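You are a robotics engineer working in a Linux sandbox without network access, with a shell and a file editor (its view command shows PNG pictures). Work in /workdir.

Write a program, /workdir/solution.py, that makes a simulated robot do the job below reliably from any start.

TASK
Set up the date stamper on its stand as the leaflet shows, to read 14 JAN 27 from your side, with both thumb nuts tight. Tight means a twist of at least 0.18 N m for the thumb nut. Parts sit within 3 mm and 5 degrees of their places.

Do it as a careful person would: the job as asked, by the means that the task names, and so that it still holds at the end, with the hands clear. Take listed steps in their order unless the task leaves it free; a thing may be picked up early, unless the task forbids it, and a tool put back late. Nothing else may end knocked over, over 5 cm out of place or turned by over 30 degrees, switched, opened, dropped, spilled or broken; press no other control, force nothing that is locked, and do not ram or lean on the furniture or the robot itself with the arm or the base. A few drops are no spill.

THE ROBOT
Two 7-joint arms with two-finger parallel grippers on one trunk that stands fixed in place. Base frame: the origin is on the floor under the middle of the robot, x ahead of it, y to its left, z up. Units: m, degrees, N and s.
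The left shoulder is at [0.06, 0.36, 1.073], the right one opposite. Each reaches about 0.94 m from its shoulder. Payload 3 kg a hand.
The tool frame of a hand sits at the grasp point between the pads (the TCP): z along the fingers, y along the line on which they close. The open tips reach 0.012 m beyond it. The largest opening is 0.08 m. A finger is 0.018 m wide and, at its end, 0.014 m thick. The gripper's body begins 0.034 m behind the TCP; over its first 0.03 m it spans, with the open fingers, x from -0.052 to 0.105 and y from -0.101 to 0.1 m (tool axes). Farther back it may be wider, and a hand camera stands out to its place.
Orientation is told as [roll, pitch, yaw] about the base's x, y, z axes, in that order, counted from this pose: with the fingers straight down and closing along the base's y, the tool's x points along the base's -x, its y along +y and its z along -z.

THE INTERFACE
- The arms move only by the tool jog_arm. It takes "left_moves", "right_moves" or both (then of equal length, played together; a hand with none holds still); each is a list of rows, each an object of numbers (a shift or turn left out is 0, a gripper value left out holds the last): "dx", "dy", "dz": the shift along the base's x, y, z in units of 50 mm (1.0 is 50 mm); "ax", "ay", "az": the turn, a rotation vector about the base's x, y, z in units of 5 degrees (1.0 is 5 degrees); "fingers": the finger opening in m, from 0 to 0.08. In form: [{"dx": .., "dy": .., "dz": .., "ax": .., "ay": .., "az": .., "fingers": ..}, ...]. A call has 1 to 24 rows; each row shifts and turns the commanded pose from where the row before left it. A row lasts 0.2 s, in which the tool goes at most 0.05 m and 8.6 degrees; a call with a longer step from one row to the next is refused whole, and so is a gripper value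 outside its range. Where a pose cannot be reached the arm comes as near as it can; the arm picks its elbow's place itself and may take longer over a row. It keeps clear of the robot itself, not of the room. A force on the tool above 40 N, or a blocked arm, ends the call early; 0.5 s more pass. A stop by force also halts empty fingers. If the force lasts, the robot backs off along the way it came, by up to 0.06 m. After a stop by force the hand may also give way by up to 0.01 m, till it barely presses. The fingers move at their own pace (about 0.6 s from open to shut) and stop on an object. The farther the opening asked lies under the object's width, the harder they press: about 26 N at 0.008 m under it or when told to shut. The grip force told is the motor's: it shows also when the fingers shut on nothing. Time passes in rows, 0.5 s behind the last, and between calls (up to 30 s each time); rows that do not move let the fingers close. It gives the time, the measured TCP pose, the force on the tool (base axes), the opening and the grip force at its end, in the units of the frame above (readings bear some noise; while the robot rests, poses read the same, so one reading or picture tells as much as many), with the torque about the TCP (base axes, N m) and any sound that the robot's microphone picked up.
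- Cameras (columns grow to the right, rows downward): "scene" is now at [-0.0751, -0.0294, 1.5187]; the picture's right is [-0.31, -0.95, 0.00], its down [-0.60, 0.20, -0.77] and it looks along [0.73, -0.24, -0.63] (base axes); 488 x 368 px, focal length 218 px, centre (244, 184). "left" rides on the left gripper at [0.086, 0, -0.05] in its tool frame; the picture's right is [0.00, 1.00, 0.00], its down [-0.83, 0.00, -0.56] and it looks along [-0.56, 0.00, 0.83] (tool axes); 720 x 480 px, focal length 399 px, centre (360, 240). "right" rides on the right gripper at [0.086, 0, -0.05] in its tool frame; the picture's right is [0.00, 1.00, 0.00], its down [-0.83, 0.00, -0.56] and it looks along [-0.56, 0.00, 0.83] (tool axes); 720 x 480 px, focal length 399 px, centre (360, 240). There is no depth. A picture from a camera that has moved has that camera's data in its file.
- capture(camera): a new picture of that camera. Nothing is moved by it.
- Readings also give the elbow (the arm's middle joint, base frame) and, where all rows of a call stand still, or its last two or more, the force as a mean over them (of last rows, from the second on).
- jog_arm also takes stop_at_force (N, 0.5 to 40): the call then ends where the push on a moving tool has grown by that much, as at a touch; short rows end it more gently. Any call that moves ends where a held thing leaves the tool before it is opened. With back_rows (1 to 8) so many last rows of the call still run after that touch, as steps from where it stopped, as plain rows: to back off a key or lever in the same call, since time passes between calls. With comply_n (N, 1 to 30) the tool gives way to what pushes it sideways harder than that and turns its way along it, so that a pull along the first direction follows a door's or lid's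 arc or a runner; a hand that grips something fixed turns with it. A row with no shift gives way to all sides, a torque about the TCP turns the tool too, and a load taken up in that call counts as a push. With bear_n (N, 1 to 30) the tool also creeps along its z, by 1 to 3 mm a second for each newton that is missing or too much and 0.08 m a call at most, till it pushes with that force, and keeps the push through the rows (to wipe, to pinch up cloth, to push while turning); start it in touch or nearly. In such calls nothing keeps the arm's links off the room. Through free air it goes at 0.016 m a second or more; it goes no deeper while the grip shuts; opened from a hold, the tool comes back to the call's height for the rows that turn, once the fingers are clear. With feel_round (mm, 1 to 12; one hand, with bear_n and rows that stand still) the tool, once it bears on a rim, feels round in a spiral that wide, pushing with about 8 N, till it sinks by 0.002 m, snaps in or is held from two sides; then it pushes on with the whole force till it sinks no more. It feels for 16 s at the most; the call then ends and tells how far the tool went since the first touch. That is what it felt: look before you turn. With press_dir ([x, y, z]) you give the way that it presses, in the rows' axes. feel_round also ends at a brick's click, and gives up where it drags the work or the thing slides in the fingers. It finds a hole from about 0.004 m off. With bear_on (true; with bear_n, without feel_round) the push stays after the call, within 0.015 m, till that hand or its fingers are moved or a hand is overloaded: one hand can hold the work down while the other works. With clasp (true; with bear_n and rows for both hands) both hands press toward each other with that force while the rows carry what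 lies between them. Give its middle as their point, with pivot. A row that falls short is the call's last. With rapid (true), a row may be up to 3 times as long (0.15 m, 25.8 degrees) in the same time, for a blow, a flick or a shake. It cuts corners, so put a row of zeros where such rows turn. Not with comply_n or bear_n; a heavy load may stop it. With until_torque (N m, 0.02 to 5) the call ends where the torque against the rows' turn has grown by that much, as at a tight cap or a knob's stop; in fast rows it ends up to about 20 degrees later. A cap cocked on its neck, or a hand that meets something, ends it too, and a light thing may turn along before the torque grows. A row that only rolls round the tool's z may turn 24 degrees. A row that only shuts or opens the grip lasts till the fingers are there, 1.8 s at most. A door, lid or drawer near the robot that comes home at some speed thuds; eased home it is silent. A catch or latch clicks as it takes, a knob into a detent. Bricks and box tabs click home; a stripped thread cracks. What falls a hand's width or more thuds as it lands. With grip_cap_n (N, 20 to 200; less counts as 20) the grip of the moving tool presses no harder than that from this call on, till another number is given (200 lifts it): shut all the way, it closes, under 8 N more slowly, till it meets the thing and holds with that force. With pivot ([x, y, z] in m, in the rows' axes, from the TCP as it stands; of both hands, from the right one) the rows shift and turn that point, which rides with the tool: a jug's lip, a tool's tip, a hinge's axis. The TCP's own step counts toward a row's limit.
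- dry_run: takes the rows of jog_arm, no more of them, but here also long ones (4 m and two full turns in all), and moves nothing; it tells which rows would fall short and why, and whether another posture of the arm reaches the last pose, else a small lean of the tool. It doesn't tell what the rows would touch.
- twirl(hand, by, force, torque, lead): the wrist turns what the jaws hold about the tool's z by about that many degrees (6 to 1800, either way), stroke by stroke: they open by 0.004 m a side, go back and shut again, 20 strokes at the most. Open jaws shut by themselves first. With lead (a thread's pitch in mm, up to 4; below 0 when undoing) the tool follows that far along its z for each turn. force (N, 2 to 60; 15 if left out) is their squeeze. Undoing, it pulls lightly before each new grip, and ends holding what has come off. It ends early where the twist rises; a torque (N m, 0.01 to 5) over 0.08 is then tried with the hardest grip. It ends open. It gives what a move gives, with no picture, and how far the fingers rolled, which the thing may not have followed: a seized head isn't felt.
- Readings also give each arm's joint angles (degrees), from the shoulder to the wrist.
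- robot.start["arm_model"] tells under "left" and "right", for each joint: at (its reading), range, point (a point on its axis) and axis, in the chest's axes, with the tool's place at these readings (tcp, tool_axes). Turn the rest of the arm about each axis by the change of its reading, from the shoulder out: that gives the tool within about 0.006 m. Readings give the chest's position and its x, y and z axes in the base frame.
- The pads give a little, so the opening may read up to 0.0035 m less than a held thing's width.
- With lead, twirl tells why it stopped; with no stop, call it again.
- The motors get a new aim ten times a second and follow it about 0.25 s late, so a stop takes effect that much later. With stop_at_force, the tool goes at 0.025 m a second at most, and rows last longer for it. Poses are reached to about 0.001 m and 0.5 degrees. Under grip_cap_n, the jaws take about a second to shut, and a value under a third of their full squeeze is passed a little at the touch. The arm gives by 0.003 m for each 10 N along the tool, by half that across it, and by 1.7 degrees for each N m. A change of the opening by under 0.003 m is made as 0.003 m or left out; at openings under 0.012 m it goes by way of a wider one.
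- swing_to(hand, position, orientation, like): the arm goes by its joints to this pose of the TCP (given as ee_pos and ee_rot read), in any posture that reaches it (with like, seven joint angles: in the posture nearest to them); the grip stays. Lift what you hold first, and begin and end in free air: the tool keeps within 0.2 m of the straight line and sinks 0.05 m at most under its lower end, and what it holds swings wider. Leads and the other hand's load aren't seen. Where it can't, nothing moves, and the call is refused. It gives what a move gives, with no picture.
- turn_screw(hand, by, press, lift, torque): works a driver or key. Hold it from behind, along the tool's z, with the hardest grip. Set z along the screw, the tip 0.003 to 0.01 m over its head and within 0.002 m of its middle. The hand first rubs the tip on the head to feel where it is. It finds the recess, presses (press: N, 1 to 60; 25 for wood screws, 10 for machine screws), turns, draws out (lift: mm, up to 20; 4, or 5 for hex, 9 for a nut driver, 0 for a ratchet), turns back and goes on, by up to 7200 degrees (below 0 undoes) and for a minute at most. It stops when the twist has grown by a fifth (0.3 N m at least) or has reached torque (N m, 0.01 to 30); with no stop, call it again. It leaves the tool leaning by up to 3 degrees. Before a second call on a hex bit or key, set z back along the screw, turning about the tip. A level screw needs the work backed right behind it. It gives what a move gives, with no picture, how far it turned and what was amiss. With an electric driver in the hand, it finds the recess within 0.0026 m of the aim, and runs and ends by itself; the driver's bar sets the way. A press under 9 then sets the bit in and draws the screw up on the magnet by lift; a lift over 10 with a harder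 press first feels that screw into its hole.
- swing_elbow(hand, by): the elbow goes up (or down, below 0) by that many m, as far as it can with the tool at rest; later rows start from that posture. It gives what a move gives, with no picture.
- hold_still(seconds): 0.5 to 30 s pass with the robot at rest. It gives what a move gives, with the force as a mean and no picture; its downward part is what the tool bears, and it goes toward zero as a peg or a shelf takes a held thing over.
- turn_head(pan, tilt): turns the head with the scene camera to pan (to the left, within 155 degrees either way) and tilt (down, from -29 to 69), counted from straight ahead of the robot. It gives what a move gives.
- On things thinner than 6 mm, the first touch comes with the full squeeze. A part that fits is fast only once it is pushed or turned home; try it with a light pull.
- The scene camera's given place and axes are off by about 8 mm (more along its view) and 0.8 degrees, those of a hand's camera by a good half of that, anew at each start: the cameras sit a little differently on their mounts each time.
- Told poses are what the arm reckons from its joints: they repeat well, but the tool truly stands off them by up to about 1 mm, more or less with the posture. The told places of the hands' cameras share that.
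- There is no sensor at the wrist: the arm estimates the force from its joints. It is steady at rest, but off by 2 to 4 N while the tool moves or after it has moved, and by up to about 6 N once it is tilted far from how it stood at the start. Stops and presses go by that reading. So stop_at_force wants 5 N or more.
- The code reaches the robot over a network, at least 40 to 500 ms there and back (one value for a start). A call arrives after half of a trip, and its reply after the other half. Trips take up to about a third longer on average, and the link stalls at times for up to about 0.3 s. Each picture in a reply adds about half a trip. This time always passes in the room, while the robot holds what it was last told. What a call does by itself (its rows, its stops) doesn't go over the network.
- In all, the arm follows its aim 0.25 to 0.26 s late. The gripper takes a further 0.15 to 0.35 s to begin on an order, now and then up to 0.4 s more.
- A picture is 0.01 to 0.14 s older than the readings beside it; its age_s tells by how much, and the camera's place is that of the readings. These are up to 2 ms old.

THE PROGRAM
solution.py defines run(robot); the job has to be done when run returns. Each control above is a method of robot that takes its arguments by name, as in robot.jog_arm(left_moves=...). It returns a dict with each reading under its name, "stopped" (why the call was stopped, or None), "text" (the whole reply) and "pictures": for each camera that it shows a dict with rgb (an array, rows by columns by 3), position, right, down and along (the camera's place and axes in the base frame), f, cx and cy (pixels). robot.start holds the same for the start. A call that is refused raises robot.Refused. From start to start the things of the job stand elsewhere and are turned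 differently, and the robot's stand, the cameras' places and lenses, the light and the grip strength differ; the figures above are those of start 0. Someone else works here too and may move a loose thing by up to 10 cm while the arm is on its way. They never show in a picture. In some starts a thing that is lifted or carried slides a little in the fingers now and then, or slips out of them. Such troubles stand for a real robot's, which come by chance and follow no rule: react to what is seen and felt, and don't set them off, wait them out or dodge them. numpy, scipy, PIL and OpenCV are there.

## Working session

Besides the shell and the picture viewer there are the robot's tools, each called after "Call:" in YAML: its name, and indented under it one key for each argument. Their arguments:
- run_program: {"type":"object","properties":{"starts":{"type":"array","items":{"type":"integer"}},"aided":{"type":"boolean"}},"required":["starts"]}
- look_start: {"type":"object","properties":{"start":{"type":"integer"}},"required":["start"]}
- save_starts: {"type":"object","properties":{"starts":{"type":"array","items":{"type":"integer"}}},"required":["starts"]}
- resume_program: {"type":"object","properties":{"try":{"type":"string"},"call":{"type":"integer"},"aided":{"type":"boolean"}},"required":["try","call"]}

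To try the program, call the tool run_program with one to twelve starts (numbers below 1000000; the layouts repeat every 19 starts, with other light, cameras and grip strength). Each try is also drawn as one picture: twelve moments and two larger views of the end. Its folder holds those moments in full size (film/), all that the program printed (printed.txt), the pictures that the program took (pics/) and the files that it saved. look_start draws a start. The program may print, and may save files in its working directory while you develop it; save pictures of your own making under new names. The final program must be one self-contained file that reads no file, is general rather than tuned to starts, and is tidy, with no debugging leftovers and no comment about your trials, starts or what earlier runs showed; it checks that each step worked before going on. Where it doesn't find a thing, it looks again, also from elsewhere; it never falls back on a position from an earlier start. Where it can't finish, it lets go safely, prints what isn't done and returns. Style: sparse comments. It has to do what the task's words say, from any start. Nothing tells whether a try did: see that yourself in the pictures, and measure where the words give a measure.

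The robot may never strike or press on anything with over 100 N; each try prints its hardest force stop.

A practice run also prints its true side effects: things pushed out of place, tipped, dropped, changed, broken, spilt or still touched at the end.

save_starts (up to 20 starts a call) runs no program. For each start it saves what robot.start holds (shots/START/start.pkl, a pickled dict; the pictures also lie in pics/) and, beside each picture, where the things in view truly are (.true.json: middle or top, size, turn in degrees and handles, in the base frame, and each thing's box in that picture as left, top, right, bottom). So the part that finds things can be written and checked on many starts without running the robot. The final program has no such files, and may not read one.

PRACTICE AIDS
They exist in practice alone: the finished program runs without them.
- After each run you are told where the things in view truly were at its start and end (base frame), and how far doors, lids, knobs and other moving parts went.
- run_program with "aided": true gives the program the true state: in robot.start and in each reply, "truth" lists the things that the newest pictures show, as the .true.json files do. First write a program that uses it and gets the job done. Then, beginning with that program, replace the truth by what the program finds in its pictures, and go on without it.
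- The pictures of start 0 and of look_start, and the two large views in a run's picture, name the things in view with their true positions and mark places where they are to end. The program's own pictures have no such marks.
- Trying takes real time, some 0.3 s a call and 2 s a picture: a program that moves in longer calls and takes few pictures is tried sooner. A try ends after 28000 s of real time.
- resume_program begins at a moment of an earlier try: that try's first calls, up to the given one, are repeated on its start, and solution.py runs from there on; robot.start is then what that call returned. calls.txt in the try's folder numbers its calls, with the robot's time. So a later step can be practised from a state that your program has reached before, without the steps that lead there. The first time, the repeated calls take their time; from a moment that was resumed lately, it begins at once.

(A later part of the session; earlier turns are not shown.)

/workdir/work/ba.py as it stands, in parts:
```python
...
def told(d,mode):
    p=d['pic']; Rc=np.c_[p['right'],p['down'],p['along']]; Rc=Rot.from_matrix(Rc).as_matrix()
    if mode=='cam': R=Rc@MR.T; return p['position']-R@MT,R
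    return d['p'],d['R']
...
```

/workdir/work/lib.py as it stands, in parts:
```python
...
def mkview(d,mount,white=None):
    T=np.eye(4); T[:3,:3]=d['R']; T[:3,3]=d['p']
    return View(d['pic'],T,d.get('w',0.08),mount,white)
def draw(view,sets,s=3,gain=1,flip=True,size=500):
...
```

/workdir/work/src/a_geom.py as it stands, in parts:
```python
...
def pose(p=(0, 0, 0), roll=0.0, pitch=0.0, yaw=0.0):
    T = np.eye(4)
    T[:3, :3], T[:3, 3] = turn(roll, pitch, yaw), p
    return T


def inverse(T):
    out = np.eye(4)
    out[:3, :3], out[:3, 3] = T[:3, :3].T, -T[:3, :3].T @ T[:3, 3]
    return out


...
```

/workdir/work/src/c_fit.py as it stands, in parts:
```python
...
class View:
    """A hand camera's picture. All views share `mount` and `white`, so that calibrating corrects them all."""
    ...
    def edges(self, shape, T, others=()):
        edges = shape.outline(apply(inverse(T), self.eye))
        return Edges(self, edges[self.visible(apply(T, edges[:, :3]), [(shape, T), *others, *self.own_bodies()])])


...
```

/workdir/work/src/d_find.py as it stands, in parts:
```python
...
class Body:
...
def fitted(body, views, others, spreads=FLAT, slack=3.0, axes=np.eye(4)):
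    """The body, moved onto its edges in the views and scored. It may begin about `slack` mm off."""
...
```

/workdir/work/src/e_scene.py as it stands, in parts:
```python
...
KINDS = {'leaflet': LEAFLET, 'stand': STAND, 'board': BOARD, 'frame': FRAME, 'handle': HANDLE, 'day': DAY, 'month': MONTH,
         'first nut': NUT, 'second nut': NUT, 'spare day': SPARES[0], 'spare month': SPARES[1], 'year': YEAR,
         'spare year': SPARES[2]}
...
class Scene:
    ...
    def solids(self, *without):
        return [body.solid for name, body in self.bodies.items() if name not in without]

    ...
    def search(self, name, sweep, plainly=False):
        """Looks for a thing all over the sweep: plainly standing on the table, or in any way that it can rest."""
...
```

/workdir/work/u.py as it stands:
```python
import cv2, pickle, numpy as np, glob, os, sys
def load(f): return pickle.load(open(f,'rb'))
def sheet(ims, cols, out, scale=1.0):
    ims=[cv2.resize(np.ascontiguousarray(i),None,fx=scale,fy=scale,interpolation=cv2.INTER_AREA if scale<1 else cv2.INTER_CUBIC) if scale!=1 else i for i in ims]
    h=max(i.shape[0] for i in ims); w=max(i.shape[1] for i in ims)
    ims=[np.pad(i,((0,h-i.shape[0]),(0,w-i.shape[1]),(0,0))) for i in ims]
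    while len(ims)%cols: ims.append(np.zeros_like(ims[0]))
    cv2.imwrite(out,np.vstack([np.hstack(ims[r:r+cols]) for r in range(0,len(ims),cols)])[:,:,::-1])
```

```bash
cd /workdir/work && ls ../runs/016_start0/pics | tail -4; cat ../runs/016_start0/pics/$(ls ../runs/016_start0/pics | grep json | tail -1) | head -c 700; cat > t7.py <<'E'
from lib import *
import json
from PIL import Image
d=load('/workdir/runs/011_start0/v061.pkl'); mount,white=d['mount'],d['white']; B=d['job']['bodies']
told=np.eye(4); told[:3,:3]=np.array([d['pic'][k] for k in('right','down','along')]).T; told[:3,3]=d['pic']['position']
T=np.eye(4); T[:3,:3]=d['R']; T[:3,3]=d['p']; toldmount=inverse(T)@told
def view(f,w=0.0246):
    j=json.load(open(f)); C=np.eye(4); C[:3,:3]=np.array([j[k] for k in('right','down','along')]).T; C[:3,3]=j['position']
    pic=dict(rgb=np.array(Image.open(f.replace('.json','.png')).convert('RGB')),f=j['f'],cx=j['cx'],cy=j['cy'])
    return View(pic,C@inverse(toldmount),w,mount,white)
sc=Scene(); sc.bodies={n:Body(KINDS[n],T) for n,T in B.items()}
fs=sorted(f for f in glob.glob('../runs/016_start0/pics/*_right.json'))[-7:]
V=[view(f) for f in fs]
ims=[]
for v in V:
    out=[]
    for n in 'stand','frame','handle':
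        b=fitted(sc.bodies[n],[v],sc.solids(n,'first nut'),(2,2,2,.3,.3,1),1.5); out.append(f'{n} {b.score:.2f} {b.T[:3,3]*1000}')
    best=max((fitted(Body(NUT,sc.bodies['frame'].T@pose((-0.06,0,z*MM))),[v],sc.solids('first nut'),(.5,.5,3,.3,.3,1),1.5) for z in(29,31,33)),key=lambda b:b.score)
    print(*out,f'nut {best.score:.2f}',best.T[:3,3]*1000)
    e=v.edges(*best.solid,[]).search(inverse(v.camera)@best.T,3); e2=v.edges(*b.solid,[best.solid]).search(inverse(v.camera)@b.T,3)
    ims.append(draw(v,[e,e2],3,1.5,size=620))
sheet([ims[0],ims[-3],ims[-2],ims[-1]],2,'v0.png')
E
python3 t7.py
```

```text
485_right.json
485_right.png
486_right.json
486_right.png
{"position": [0.8011, -0.2023, 0.8589], "right": [0.7728, -0.6334, 0.0414], "down": [-0.5439, -0.6271, 0.5576], "along": [-0.3272, -0.4534, -0.8291], "f": 399.2, "cx": 360.0, "cy": 240.0, "age_s": 0.034}stand 0.44 [ 743.41 -331.82  728.68] frame 0.53 [ 743.63 -330.76  758.91] handle 0.00 [ 743.6  -331.68  785.15] nut 0.58 [ 747.15 -271.06  788.58]
stand 0.51 [ 743.86 -330.69  729.37] frame 0.72 [ 743.14 -330.71  757.91] handle 0.00 [ 743.6  -331.68  785.15] nut 0.66 [ 747.22 -270.38  788.65]
stand 0.49 [ 743.87 -330.76  729.36] frame 0.67 [ 743.19 -330.67  757.99] handle 0.00 [ 743.6  -331.68  785.15] nut 0.65 [ 747.21 -270.35  788.65]
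stand 0.49 [ 744.   -332.08  728.69] frame 0.64 [ 743.94 -331.6   758.45] handle 0.00 [ 743.6  -331.68  785.15] nut 0.59 [ 747.35 -271.04  788.88]
stand 0.44 [ 743.56 -331.73  728.84] frame 0.66 [ 743.78 -330.66  759.01] handle 0.00 [ 743.6  -331.68  785.15] nut 0.58 [ 747.33 -270.97  788.69]
stand 0.51 [ 744.16 -330.76  729.45] frame 0.68 [ 743.42 -330.74  757.98] handle 0.00 [ 743.6  -331.68  785.15] nut 0.64 [ 747.43 -270.41  788.7 ]
stand 0.51 [ 744.14 -330.75  729.43] frame 0.71 [ 743.49 -330.71  758.14] handle 0.00 [ 743.6  -331.68  785.15] nut 0.64 [ 747.37 -270.43  788.65]
```

View /workdir/work/v0.png

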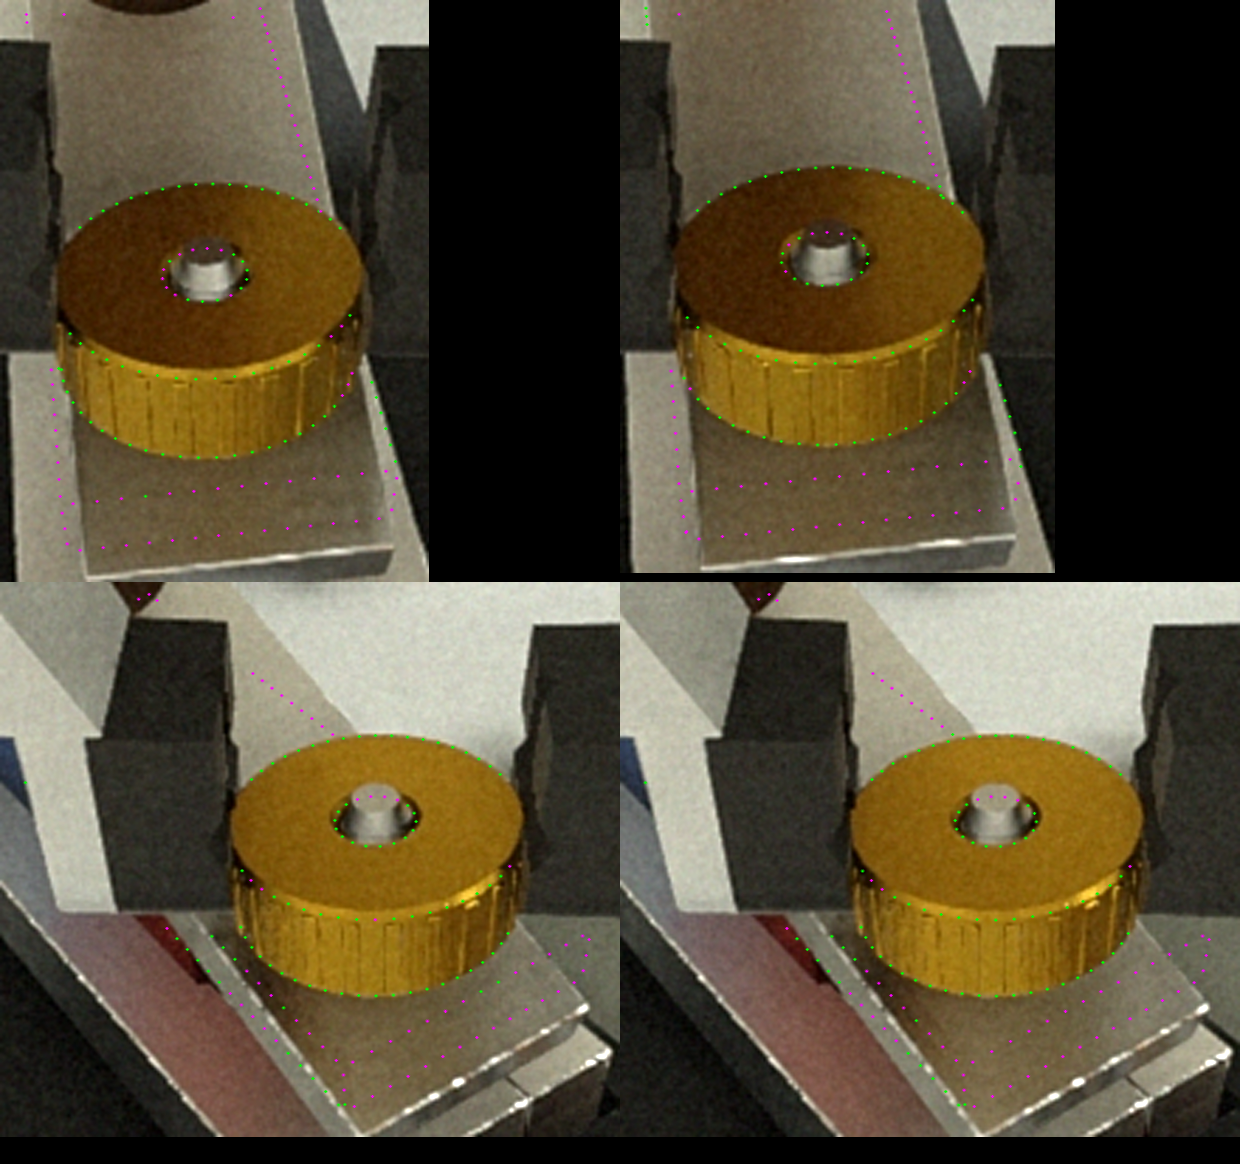

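```bash
cd /workdir/work && cat >> t7.py <<'E'
ims=[]
for v in (mkview(d,mount,white),V[0]):
    sets=[v.edges(*sc.bodies[n].solid,sc.solids(n,'first nut')).search(inverse(v.camera)@sc.bodies[n].T,3) for n in('frame','handle')]
    ims.append(draw(v,sets,4,1.5,size=800))
sheet(ims,2,'v0.png')
E
python3 t7.py >/dev/null
```

```text
(no output)
```

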